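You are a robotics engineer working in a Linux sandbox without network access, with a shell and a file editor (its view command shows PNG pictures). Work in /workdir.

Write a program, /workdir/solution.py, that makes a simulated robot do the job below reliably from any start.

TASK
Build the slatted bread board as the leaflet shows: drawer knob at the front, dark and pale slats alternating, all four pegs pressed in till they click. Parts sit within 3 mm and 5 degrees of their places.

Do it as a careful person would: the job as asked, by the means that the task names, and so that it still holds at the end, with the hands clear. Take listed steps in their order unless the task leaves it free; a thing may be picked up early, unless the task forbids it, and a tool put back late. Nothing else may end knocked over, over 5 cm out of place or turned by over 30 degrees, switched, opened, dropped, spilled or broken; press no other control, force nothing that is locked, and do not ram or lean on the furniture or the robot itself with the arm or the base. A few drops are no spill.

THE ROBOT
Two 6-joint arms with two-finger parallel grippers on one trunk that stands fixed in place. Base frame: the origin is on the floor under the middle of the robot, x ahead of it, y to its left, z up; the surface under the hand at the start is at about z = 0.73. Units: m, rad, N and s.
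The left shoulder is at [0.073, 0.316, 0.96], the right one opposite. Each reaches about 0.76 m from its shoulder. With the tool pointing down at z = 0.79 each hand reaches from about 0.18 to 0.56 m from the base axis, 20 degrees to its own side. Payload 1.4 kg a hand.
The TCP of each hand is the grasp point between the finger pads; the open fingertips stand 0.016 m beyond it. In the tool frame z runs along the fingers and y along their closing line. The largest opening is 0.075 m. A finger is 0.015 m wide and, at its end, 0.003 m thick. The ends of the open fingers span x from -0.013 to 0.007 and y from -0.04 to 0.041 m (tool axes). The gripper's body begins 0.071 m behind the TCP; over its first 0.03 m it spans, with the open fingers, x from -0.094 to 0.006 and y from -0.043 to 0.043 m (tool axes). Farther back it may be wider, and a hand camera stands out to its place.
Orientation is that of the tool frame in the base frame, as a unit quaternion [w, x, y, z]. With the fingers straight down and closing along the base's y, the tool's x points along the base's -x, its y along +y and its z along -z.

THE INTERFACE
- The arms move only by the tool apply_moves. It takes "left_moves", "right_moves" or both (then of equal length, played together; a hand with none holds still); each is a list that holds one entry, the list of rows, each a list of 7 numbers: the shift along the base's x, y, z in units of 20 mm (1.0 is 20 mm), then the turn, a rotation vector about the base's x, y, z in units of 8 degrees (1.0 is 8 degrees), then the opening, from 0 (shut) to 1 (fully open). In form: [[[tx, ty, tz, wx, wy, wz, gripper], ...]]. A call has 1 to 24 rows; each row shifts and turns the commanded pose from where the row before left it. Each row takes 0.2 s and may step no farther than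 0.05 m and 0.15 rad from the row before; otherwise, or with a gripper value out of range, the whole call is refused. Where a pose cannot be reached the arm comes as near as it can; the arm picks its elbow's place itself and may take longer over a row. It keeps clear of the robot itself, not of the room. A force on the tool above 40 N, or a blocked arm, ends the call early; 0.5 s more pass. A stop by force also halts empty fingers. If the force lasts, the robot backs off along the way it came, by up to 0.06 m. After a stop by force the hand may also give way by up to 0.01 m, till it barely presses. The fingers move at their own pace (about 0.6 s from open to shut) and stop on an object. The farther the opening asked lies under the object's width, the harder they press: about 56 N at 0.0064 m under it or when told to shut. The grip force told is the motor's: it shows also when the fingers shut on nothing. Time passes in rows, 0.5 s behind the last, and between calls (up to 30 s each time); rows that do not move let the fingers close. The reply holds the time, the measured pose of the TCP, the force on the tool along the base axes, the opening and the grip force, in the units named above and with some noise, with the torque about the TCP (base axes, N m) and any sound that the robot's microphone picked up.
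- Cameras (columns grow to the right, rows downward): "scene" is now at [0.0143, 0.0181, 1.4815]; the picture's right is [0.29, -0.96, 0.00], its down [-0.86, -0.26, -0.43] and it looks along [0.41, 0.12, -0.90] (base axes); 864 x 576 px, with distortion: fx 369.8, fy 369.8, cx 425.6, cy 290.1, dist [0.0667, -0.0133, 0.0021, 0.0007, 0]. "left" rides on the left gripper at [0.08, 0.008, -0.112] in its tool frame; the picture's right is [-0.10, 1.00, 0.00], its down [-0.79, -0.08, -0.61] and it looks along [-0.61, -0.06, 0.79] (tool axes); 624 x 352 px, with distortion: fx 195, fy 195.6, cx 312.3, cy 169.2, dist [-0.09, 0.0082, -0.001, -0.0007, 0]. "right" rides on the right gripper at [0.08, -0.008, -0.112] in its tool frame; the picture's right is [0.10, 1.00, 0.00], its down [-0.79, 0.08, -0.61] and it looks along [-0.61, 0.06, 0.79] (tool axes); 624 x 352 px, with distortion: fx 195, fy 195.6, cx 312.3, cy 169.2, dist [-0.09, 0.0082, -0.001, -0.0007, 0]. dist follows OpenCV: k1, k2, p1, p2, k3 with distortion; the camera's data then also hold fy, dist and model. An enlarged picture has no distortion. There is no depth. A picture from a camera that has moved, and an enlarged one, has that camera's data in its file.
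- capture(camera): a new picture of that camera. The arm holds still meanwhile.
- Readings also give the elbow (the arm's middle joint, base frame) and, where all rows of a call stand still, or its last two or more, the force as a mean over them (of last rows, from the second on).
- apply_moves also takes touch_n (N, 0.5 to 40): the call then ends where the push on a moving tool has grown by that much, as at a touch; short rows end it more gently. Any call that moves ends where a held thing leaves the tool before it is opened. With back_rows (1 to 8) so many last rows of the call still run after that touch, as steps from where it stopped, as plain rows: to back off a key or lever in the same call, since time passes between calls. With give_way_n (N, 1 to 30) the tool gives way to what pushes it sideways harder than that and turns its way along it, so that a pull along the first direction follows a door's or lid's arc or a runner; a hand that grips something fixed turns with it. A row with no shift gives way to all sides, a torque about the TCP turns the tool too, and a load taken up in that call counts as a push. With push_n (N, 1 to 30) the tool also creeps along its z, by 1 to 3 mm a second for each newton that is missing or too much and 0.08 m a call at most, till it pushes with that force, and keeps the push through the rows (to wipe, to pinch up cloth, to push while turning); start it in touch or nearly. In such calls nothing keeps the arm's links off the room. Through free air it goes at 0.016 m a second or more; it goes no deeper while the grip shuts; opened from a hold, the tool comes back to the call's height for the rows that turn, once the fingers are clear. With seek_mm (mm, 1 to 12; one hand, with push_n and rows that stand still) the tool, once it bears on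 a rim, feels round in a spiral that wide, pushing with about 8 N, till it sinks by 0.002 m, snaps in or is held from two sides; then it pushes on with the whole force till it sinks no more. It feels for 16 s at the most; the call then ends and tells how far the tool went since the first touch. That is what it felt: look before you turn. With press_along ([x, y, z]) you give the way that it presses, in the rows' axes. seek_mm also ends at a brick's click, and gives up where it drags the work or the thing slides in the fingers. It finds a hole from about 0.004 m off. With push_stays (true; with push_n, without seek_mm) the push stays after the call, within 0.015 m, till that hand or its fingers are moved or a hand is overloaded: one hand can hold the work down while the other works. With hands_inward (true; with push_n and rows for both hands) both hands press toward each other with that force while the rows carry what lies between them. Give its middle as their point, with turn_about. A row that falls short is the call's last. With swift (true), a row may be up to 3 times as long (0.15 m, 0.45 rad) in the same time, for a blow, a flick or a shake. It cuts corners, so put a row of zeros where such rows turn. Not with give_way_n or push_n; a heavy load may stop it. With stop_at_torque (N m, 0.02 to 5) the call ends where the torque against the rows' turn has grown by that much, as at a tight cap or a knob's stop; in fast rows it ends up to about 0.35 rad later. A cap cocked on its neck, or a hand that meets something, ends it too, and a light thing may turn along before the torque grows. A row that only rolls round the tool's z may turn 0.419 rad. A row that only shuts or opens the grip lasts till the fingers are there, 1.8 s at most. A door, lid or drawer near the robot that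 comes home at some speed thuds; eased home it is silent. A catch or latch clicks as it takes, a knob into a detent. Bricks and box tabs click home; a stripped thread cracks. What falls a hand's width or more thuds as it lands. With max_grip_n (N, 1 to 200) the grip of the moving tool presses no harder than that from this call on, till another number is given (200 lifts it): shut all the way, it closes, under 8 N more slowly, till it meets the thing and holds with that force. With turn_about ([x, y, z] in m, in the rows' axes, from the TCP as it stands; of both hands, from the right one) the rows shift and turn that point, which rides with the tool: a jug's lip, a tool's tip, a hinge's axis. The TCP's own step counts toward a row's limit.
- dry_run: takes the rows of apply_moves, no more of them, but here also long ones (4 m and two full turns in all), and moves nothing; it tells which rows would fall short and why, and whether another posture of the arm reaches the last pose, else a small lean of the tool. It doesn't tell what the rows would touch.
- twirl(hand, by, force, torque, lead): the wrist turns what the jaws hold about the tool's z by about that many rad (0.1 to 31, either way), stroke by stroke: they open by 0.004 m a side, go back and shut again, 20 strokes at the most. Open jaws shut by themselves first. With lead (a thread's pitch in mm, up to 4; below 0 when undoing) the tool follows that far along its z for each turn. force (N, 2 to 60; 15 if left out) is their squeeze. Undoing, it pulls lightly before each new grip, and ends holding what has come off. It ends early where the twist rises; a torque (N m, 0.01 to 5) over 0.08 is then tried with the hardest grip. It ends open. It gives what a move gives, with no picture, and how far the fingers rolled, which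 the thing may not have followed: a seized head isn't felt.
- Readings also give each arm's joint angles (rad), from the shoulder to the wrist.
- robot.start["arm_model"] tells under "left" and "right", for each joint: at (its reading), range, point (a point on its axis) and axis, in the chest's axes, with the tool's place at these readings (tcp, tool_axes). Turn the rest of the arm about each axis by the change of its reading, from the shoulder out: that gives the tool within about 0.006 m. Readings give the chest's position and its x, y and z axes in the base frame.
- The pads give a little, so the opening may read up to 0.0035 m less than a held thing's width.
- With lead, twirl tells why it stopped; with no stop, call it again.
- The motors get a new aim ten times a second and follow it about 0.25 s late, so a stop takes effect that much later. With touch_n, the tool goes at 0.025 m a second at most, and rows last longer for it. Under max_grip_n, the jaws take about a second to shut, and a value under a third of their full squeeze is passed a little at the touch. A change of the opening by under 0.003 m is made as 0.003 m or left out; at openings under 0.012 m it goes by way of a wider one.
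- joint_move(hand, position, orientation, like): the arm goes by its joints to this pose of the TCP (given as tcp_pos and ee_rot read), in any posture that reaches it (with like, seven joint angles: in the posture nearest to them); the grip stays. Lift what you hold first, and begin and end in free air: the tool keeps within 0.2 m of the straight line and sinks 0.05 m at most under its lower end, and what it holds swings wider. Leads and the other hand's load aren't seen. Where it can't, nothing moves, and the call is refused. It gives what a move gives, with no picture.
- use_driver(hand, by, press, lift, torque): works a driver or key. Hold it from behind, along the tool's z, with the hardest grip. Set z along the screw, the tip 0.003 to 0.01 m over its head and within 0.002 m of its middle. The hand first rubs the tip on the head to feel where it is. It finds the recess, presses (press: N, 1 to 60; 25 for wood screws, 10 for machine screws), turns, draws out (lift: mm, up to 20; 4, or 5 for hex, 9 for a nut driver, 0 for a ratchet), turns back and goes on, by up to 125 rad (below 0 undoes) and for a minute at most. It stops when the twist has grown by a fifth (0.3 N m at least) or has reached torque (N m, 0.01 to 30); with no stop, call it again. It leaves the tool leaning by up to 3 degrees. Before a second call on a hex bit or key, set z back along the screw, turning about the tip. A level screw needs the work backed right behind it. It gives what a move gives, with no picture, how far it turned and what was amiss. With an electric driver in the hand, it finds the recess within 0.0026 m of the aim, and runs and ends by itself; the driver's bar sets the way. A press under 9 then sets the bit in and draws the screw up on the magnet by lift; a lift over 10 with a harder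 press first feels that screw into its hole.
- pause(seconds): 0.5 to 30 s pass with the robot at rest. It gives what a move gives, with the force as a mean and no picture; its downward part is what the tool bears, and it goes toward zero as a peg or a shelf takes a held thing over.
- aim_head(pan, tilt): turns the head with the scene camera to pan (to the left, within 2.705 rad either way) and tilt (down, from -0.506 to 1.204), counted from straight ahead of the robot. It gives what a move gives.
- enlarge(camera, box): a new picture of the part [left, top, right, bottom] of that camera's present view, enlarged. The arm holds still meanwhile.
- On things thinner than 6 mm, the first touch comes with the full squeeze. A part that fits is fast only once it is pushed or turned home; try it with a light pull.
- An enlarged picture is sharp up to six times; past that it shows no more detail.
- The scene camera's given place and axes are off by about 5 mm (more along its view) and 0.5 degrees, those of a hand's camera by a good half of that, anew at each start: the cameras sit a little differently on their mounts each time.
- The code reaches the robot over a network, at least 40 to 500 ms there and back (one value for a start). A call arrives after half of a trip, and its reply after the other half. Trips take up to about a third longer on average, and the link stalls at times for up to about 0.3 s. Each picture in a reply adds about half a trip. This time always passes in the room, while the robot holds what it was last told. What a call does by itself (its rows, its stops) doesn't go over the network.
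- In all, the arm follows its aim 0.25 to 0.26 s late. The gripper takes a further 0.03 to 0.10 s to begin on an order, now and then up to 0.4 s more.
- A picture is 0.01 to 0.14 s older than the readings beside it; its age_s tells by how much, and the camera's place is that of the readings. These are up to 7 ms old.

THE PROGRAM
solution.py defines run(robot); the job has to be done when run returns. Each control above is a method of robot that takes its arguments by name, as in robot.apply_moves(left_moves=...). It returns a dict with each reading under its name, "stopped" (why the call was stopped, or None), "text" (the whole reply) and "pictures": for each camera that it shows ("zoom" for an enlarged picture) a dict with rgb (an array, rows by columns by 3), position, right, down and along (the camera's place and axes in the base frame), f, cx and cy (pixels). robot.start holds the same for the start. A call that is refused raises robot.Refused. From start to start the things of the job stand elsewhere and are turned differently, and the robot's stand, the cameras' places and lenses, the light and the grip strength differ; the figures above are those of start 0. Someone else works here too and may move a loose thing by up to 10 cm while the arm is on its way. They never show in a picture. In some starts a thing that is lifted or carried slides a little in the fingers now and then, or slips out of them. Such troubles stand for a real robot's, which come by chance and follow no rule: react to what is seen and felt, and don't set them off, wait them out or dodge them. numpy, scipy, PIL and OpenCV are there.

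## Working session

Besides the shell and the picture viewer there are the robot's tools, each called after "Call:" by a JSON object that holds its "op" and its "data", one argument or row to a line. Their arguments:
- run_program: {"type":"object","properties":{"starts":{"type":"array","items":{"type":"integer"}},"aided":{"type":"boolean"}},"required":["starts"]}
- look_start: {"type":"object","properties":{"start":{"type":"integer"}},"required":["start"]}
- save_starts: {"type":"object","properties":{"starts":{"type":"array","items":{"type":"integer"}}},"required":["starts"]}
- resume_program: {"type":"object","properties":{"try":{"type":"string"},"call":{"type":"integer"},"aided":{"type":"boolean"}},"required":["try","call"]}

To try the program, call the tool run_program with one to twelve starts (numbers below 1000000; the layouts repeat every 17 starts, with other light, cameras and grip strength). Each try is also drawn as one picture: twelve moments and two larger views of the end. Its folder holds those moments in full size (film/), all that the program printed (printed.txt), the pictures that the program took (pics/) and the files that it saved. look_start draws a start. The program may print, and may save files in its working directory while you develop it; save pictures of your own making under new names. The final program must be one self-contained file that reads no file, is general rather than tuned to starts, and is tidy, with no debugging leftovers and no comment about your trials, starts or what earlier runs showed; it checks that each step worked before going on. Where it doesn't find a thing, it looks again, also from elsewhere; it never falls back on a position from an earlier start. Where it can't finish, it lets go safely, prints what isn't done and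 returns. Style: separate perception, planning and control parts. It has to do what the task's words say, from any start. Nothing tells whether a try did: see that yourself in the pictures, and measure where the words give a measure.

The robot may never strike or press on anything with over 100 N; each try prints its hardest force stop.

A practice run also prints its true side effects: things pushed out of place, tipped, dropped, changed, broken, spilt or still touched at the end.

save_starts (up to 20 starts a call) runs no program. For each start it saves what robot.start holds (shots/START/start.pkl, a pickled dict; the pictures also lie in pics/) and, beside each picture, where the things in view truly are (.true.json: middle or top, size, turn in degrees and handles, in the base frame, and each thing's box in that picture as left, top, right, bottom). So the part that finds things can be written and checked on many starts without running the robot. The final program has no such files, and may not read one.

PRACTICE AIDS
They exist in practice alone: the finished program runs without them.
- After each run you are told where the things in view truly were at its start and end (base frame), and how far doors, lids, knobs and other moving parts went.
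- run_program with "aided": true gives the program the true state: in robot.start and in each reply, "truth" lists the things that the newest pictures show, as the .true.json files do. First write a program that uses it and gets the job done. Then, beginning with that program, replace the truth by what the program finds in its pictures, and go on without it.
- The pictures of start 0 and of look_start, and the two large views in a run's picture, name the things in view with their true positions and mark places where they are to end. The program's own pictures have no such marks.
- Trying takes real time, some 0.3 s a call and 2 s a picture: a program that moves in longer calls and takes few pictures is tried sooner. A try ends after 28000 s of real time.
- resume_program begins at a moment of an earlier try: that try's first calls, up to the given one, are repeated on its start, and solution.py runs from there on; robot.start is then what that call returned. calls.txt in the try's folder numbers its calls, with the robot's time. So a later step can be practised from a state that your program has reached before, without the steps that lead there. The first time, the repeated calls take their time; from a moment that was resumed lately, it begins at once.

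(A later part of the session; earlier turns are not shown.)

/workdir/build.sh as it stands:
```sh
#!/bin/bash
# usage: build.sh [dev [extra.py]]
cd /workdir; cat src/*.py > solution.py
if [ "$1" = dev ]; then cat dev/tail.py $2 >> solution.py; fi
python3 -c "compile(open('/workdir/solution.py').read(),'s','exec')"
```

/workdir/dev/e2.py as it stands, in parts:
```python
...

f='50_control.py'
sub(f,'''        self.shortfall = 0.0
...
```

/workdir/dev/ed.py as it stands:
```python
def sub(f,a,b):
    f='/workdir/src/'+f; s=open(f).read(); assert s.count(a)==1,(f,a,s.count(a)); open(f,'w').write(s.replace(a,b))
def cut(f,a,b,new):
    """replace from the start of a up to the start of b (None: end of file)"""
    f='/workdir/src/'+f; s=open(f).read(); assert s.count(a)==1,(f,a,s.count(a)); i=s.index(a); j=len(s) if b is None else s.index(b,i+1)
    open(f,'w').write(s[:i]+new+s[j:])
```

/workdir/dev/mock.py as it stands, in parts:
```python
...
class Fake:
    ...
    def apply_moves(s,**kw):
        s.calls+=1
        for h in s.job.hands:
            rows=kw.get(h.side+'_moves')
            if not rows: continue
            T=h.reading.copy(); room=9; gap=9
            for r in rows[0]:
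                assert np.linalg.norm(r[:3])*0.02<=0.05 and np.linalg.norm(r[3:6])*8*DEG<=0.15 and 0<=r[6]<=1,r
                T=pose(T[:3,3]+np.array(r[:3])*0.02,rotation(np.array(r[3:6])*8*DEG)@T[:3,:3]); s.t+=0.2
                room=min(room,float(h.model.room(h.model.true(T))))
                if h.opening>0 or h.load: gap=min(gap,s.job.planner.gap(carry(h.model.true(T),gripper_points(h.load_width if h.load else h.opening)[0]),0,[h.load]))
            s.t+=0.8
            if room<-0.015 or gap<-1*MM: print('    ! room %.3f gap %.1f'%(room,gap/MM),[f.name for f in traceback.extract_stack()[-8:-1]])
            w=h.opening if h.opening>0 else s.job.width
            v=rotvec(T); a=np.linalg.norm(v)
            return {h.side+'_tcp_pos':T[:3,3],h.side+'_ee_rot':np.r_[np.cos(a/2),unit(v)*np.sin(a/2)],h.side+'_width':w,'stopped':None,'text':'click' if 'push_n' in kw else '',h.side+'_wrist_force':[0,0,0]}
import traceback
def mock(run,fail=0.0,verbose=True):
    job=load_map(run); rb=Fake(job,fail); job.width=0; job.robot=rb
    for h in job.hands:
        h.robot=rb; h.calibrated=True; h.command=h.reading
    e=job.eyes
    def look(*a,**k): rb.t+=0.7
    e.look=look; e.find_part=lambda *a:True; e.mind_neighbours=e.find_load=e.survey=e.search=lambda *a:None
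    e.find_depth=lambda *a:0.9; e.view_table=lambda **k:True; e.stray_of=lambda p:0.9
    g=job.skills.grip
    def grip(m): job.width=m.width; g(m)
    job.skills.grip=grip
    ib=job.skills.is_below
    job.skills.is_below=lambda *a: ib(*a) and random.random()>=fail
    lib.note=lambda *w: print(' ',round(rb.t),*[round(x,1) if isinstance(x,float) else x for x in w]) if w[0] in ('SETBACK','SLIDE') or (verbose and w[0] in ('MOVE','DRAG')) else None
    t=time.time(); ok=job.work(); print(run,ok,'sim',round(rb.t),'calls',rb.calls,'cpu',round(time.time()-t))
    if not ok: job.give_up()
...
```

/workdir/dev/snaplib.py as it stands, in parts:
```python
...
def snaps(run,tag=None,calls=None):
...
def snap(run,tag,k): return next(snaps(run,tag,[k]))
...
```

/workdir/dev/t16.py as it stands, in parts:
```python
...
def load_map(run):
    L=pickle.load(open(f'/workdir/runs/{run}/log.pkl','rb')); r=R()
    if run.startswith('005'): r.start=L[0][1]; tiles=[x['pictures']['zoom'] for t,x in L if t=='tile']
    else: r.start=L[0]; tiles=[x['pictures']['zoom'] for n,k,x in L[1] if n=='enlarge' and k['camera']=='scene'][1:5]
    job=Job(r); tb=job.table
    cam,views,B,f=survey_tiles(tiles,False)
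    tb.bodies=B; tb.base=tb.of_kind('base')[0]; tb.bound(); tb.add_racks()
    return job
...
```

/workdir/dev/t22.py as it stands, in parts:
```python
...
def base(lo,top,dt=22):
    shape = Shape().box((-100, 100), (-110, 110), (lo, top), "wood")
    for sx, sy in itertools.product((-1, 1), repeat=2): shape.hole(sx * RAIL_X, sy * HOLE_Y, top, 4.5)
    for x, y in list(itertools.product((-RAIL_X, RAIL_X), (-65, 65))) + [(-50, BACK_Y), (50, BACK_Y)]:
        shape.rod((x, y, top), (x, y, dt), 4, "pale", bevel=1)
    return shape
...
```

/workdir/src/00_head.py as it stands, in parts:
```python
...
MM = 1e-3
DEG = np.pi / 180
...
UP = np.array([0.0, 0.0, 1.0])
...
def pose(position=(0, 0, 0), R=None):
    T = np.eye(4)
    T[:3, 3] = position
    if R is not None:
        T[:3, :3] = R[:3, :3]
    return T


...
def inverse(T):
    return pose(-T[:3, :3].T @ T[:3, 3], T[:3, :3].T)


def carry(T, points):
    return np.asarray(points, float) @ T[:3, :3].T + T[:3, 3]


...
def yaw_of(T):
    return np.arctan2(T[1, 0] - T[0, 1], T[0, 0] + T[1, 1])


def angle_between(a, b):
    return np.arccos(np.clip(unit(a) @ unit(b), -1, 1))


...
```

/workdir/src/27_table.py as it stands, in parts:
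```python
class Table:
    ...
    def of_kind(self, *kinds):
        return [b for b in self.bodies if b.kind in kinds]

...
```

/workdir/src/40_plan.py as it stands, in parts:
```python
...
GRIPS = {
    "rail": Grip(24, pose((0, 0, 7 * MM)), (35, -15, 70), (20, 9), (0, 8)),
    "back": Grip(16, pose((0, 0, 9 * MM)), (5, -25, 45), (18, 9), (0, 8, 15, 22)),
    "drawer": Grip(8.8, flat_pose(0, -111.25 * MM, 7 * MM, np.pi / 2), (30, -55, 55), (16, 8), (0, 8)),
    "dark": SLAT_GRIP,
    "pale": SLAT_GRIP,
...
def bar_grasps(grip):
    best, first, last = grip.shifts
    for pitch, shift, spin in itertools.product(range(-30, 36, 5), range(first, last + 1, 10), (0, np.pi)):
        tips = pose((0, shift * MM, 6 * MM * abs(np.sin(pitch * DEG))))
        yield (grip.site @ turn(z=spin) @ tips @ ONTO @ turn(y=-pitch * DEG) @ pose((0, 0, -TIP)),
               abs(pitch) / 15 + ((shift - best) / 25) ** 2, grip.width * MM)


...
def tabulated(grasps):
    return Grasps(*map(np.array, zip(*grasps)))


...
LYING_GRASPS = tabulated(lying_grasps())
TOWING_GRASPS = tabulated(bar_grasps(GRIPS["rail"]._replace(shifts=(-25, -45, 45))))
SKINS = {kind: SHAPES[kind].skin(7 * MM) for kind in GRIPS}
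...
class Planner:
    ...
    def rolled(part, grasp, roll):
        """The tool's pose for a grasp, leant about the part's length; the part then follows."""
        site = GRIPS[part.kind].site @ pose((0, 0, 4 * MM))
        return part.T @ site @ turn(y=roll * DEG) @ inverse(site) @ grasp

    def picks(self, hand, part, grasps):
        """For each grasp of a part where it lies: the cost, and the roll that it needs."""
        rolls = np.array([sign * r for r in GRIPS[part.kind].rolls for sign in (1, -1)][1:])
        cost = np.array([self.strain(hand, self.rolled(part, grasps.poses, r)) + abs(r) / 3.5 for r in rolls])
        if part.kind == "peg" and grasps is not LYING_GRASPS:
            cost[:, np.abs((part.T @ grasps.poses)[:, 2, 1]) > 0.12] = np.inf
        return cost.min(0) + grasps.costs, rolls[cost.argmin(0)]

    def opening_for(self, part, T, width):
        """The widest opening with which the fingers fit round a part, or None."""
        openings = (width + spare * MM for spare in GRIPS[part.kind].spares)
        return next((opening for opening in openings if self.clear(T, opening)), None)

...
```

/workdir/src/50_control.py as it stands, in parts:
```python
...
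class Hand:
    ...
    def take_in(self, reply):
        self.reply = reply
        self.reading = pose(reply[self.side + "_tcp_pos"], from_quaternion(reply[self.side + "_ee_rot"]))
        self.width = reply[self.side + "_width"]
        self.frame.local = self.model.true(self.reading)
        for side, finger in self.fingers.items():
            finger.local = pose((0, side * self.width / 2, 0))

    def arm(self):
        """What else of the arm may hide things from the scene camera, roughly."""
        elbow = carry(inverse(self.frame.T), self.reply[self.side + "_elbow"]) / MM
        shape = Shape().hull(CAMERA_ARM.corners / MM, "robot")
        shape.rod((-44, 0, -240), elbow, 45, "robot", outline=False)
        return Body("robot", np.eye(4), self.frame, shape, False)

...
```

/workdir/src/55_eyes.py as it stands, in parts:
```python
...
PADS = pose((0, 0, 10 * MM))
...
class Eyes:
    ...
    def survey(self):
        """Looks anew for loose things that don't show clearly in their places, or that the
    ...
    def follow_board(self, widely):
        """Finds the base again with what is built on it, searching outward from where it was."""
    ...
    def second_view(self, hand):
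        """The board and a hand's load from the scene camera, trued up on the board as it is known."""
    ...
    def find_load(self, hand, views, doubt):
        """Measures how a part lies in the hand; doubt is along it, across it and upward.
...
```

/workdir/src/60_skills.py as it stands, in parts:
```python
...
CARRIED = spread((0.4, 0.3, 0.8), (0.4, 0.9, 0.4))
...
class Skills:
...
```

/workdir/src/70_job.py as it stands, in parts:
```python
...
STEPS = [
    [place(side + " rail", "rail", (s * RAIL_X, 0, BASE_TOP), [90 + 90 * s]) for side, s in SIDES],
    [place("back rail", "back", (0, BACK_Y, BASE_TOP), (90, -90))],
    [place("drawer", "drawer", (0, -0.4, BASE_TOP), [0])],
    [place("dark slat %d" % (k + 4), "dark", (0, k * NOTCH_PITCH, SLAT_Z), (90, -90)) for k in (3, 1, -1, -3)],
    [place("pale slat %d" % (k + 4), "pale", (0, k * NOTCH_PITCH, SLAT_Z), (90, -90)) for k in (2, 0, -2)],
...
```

```bash
cd /workdir/dev && cat > _e.py <<'EOF'
from ed import *
sub('50_control.py','''carry(inverse(self.frame.T), self.reply[self.side + "_elbow"]) / MM''','''carry(inverse(self.frame.T), self.elbow) / MM''')
sub('50_control.py','''        self.width = reply[self.side + "_width"]
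''','''        self.width, self.elbow = reply[self.side + "_width"], reply[self.side + "_elbow"]
''')
EOF
python3 _e.py; cat > short.py <<'EOF'


# short practice: rails, drag, keepers, pegs, pressing
del STEPS[1:5]
PATIENCE = 5
LIMIT = 2700
EOF
sed -i "s/e.mind_neighbours=e.find_load=e.survey=e.search=lambda \*a:None/e.mind_neighbours=e.survey=e.search=lambda *a:None; e.find_load=lambda *a:True; e.second_view=lambda h:[]/; s/h.side+'_width':w,/h.side+'_width':w,h.side+'_elbow':[0.1,0,1.2],/" mock.py
(python3 mock.py 0.0 010_start1 > /tmp/o1 2>&1 & python3 mock.py 0.15 009_start13 010_start6 009_start0 > /tmp/o2 2>&1; wait); cat /tmp/o1 /tmp/o2 | cut -c1-200
```

```text
  6 MOVE right rail right 2.6 0 False w 24.0 p 5.0
  31 MOVE left rail left 3.1 0 False w 24.0 p 15.0
  64 DRAG left 0.0 [ -2.44 -58.65  -0.01   0.03  -0.    -4.46]
  88 MOVE back rail left 1.3 0 False w 16.0 p 10.0
  129 MOVE drawer right 1.6 0 False w 8.8 p 15.0
  165 MOVE dark slat 7 left 0.1 0 False w 12.0 p 0.0
  198 MOVE dark slat 5 left 0.0 0 False w 12.0 p 0.0
  236 MOVE dark slat 3 left 0.0 0 False w 12.0 p 0.0
  273 MOVE dark slat 1 left 0.0 0 False w 12.0 p 0.0
  307 MOVE pale slat 6 left 0.0 0 False w 12.0 p 0.0
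  340 MOVE pale slat 4 left 0.0 0 False w 12.0 p 0.0
  368 MOVE pale slat 2 left 0.0 0 False w 12.0 p 0.0
  403 MOVE right keeper right 0.0 0 False w 24.0 p 0.0
  427 MOVE left keeper right 4.3 0 False w 24.0 p 25.0
  456 MOVE back right peg left 0.5 0 False w 16.0 p 25.0
  490 MOVE back left peg left 0.0 0 False w 16.0 p 15.0
  521 MOVE front right peg left 0.0 0 False w 16.0 p 15.0
  553 MOVE front left peg left 9.5 0 True w 16.0 p 105.0
  574 MOVE front left peg left 1.8 0 False w 16.0 p 50.0
010_start1 True sim 674 calls 274 cpu 14
  140 SETBACK no way was found to fit the back rail
  140 SETBACK no way was found to fit the back rail
  140 SETBACK no way was found to fit the back rail
  140 SETBACK no way was found to fit the back rail
  140 SETBACK no way was found to fit the back rail
  140 SETBACK no way was found to fit the back rail
  140 SETBACK no way was found to fit the back rail
009_start13 False sim 140 calls 66 cpu 22
Stopped, because no way was found to fit the back rail. Not done: back rail, drawer, dark slat 7, dark slat 5, dark slat 3, dark slat 1, pale slat 6, pale slat 4, pale slat 2, right keeper, left keepe
010_start6 True sim 752 calls 307 cpu 14
009_start0 True sim 694 calls 288 cpu 15
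```

```bash
cd /workdir/dev && sed -i 's/shifts=(-25, -45, 45)/shifts=(-25, -45, 85)/' ../src/40_plan.py && cat > t46.py <<'EOF'
from mock import *
import mock as M
STEPS[2:]=[]
for r in sys.argv[1:]:
    job=load_map(r); print(r, job.table.base.centre)
    lib.Skills.press=lambda *a:True
    old=lib.Skills.slide
    def sl(self,move,body,goal,tol): print('   tow',move.hand.side,round(move.cost,1),(move.part.local@move.grasp@PADS)[:3,3]/MM, 'pitch',angle_between(-move.grasp[:3,2],UP)/DEG); old(self,move,body,goal,tol)
    lib.Skills.slide=sl
    try: M.mock(r,0.0,False)
    except Exception as e: print('  exc',repr(e)[:80])
    lib.Skills.slide=old
EOF
(python3 t46.py 009_start13 009_start0 009_start10 009_start2 009_start4 009_start5 008_start12 010_start1 > /tmp/o1 2>&1 & python3 t46.py 010_start3 010_start6 010_start7 010_start8 010_start9 010_start11 010_start14 010_start15 010_start16 > /tmp/o2 2>&1; wait); cat /tmp/o1 /tmp/o2 | cut -c1-200
```

```text
009_start13 [ 0.55 -0.02  0.74]
   tow left 2.0 [-88.    12.46  28.97] pitch 25.000000000000004
  140 SETBACK no way was found to fit the back rail
  140 SETBACK no way was found to fit the back rail
  140 SETBACK no way was found to fit the back rail
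  140 SETBACK no way was found to fit the back rail
  140 SETBACK no way was found to fit the back rail
  140 SETBACK no way was found to fit the back rail
  140 SETBACK no way was found to fit the back rail
009_start13 False sim 140 calls 66 cpu 21
Stopped, because no way was found to fit the back rail. Not done: back rail, pressing the back rail.
009_start0 [0.46 0.19 0.74]
   tow left 0.0 [-88.  25.  27.] pitch 0.0
009_start0 True sim 146 calls 65 cpu 3
009_start10 [0.48 0.03 0.74]
   tow left 0.9 [-88.    23.96  27.95] pitch 9.999999999999975
009_start10 True sim 151 calls 68 cpu 3
009_start2 [0.44 0.04 0.74]
   tow left 0.2 [-88.  15.  27.] pitch 0.0
009_start2 True sim 152 calls 65 cpu 4
009_start4 [0.5  0.19 0.74]
   tow left 0.6 [-88.    14.48  27.5 ] pitch 4.999999999999992
009_start4 True sim 126 calls 58 cpu 2
009_start5 [0.48 0.03 0.74]
   tow left 0.9 [-88.    13.96  27.95] pitch 9.999999999999975
009_start5 True sim 151 calls 68 cpu 4
008_start12 [0.46 0.07 0.74]
   tow left 0.4 [-88.    24.48  27.5 ] pitch 4.999999999999992
008_start12 True sim 155 calls 67 cpu 4
010_start1 [0.45 0.07 0.74]
   tow left 0.0 [-88.  25.  27.] pitch 0.0
010_start1 True sim 129 calls 56 cpu 2
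010_start3 [0.5  0.04 0.74]
   tow left 1.0 [-88.    23.45  28.35] pitch 14.999999999999995
010_start3 True sim 160 calls 71 cpu 3
010_start6 [0.5  0.01 0.74]
   tow right 1.2 [88.   13.45 28.35] pitch 14.999999999999995
010_start6 True sim 158 calls 70 cpu 3
010_start7 [0.51 0.14 0.74]
   tow left 0.8 [-88.    23.96  27.95] pitch 9.999999999999975
010_start7 True sim 154 calls 70 cpu 3
010_start8 [0.43 0.07 0.74]
   tow left 0.0 [-88.  25.  27.] pitch 0.0
010_start8 True sim 125 calls 54 cpu 2
010_start9 [0.46 0.09 0.74]
   tow left 0.2 [-88.  25.  27.] pitch 0.0
010_start9 True sim 130 calls 56 cpu 2
010_start11 [ 0.45 -0.03  0.74]
   tow right 0.3 [88. 15. 27.] pitch 0.0
010_start11 True sim 175 calls 76 cpu 5
010_start14 [0.45 0.07 0.74]
   tow left 0.2 [-88.  15.  27.] pitch 0.0
010_start14 True sim 154 calls 66 cpu 4
010_start15 [0.45 0.04 0.74]
   tow left 0.4 [-88.    24.48  27.5 ] pitch 4.999999999999992
010_start15 True sim 153 calls 66 cpu 4
010_start16 [0.44 0.16 0.74]
   tow left 0.0 [-88.  25.  27.] pitch 0.0
010_start16 True sim 133 calls 59 cpu 3
```

```bash
cd /workdir/dev && cat > t47.py <<'EOF'
from t16 import *
import lib
job=load_map('009_start13'); tb=job.table; P=job.planner
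for b in tb.bodies:
    if b.kind in('back','drawer','keeper','rail','mat','base'): print(b.kind,b.centre,round(yaw_of(b.T)/DEG))
back=tb.of_kind('back')[0]
for z in (9,12,16):
    GRIPS['back']=GRIPS['back']._replace(site=pose((0,0,z*MM))); G=tabulated(bar_grasps(GRIPS['back']))
    for h in job.hands:
        pick,rolls=P.picks(h,back,G); ok=np.isfinite(pick)
        op=[P.opening_for(back,P.rolled(back,G.poses[n],rolls[n]),G.widths[n]) for n in np.flatnonzero(ok)]
        print(z,h.side,ok.sum(),pick.min(),sum(o is not None for o in op),set(rolls[ok]))
EOF
python3 t47.py
```

```text
mat [0.5  0.28 0.73] 2
mat [ 0.49 -0.33  0.73] 4
base [ 0.55 -0.02  0.74] -81
drawer [ 0.45 -0.4   0.76] -86
rail [ 0.44 -0.21  0.76] -86
rail [ 0.44 -0.27  0.76] -86
back [0.65 0.33 0.76] 2
keeper [ 0.59 -0.32  0.75] 4
keeper [ 0.64 -0.32  0.75] 4
9 left 199 6.906978969253145 0 {np.int64(-22)}
9 right 0 inf 0 set()
12 left 199 6.915133615657131 154 {np.int64(-22)}
12 right 0 inf 0 set()
16 left 198 6.927568405919831 195 {np.int64(-22)}
16 right 0 inf 0 set()
```

```bash
cd /workdir/dev && sed -i 's/Grip(16, pose((0, 0, 9 \* MM))/Grip(16, pose((0, 0, 12.5 * MM))/' ../src/40_plan.py && (python3 mock.py 0.0 009_start13 009_start10 009_start2 009_start4 009_start5 008_start12 010_start3 010_start7 > /tmp/o1 2>&1 & python3 mock.py 0.0 010_start8 010_start9 010_start11 010_start14 010_start15 010_start16 010_start6 009_start0 > /tmp/o2 2>&1; wait); cat /tmp/o1 /tmp/o2 | cut -c1-200
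```

```text
009_start13 True sim 687 calls 285 cpu 19
009_start10 True sim 739 calls 300 cpu 22
009_start2 True sim 719 calls 293 cpu 26
009_start4 True sim 628 calls 263 cpu 22
009_start5 True sim 688 calls 285 cpu 17
008_start12 True sim 710 calls 287 cpu 22
010_start3 True sim 668 calls 275 cpu 14
010_start7 True sim 753 calls 310 cpu 21
010_start8 True sim 654 calls 265 cpu 16
010_start9 True sim 678 calls 275 cpu 19
010_start11 True sim 733 calls 297 cpu 26
010_start14 True sim 691 calls 279 cpu 22
010_start15 True sim 714 calls 292 cpu 24
010_start16 True sim 763 calls 311 cpu 24
010_start6 True sim 689 calls 285 cpu 15
009_start0 True sim 681 calls 283 cpu 16
```

```bash
cd /workdir/dev && cat > t48.py <<'EOF'
from snaplib import *
lib.note=say
s=snap('010_start7','find_load',113) if 1 else None
hand,view,doubt=s.args[:3]; hand.elbow=[0.1,0.2,1.2]
s.eyes.scene_view=lambda *a: copy.copy(s.tiles[0])
v=s.eyes.second_view(hand); print(v)
t=time.time(); print(s.eyes.find_load(hand,[view]+v,CARRIED),time.time()-t)
for s in snaps('010_start14','survey'):
    for b in s.table.bodies+s.table.lost: b.misses=0
    t=time.time(); print(s.k); s.eyes.survey(); print(time.time()-t, s.eyes.follow_board(True))
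EOF
python3 t48.py 2>&1 | tail -40; cd ..; ./build.sh dev dev/short.py
```

```text
[<lib.View object at 0x7f7ef69a3e50>]
   held 0.2 [36, 96] [ 0.18 -0.07  0.12  0.02  0.25  0.  ]
   slid? 0.23 [35, 91] [ 0.36 -0.02 -0.66 -0.48  2.39  0.1 ]
False 0.09866642951965332
155
   board 0.81 [ 0.   -0.    0.01  0.   -0.01 -0.  ]
0.8434202671051025 True
352
   gone pale [  0.58 179.  ] 0 [231.92  82.08 736.  ]
   found pale [232.89  82.1  736.  ] 180.0 [ 0.   0.  57.3]
   board 0.9 [-0.2  -0.01  0.02  0.02  0.    0.01]
2.5620267391204834 True
360
   board 0.9 [-0.1   0.01  0.01  0.02  0.   -0.  ]
0.5725662708282471 True
396
   gone pale [  0.54 147.  ] 0 [331.01 495.85 743.43]
   found pale [231.88  82.08 736.  ] 0.11 [-0.  -0.  57.3]
   board 0.91 [-0.04 -0.01  0.02  0.03 -0.    0.01]
2.781439781188965 True
432
   gone pale [  0.56 148.  ] 0 [343.   495.08 743.57]
   found pale [231.89  82.03 736.  ] 0.12 [-0.  -0.  57.3]
   board 0.93 [-0.1   0.04  0.    0.02  0.   -0.03]
2.2214527130126953 True
447
   gone pale [  0.57 153.  ] 0 [341.65 494.82 743.71]
   found pale [231.84  82.11 736.  ] 0.06 [-0.  -0.  57.3]
   board 0.92 [-0.05  0.02  0.    0.02  0.   -0.01]
2.269524335861206 True
462
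   gone pale [  0.57 150.  ] 0 [342.54 494.69 743.6 ]
   found pale [231.87  82.   736.  ] -0.01 [-0.  -0.  57.3]
   board 0.92 [-0.01  0.01  0.    0.02  0.   -0.  ]
2.518120527267456 True
477
   gone pale [  0.61 164.  ] 0 [341.17 493.52 744.9 ]
   found pale [231.85  82.12 736.  ] 0.05 [-0.  -0.  57.3]
   board 0.92 [0.01 0.01 0.   0.01 0.   0.  ]
2.415525197982788 True
```

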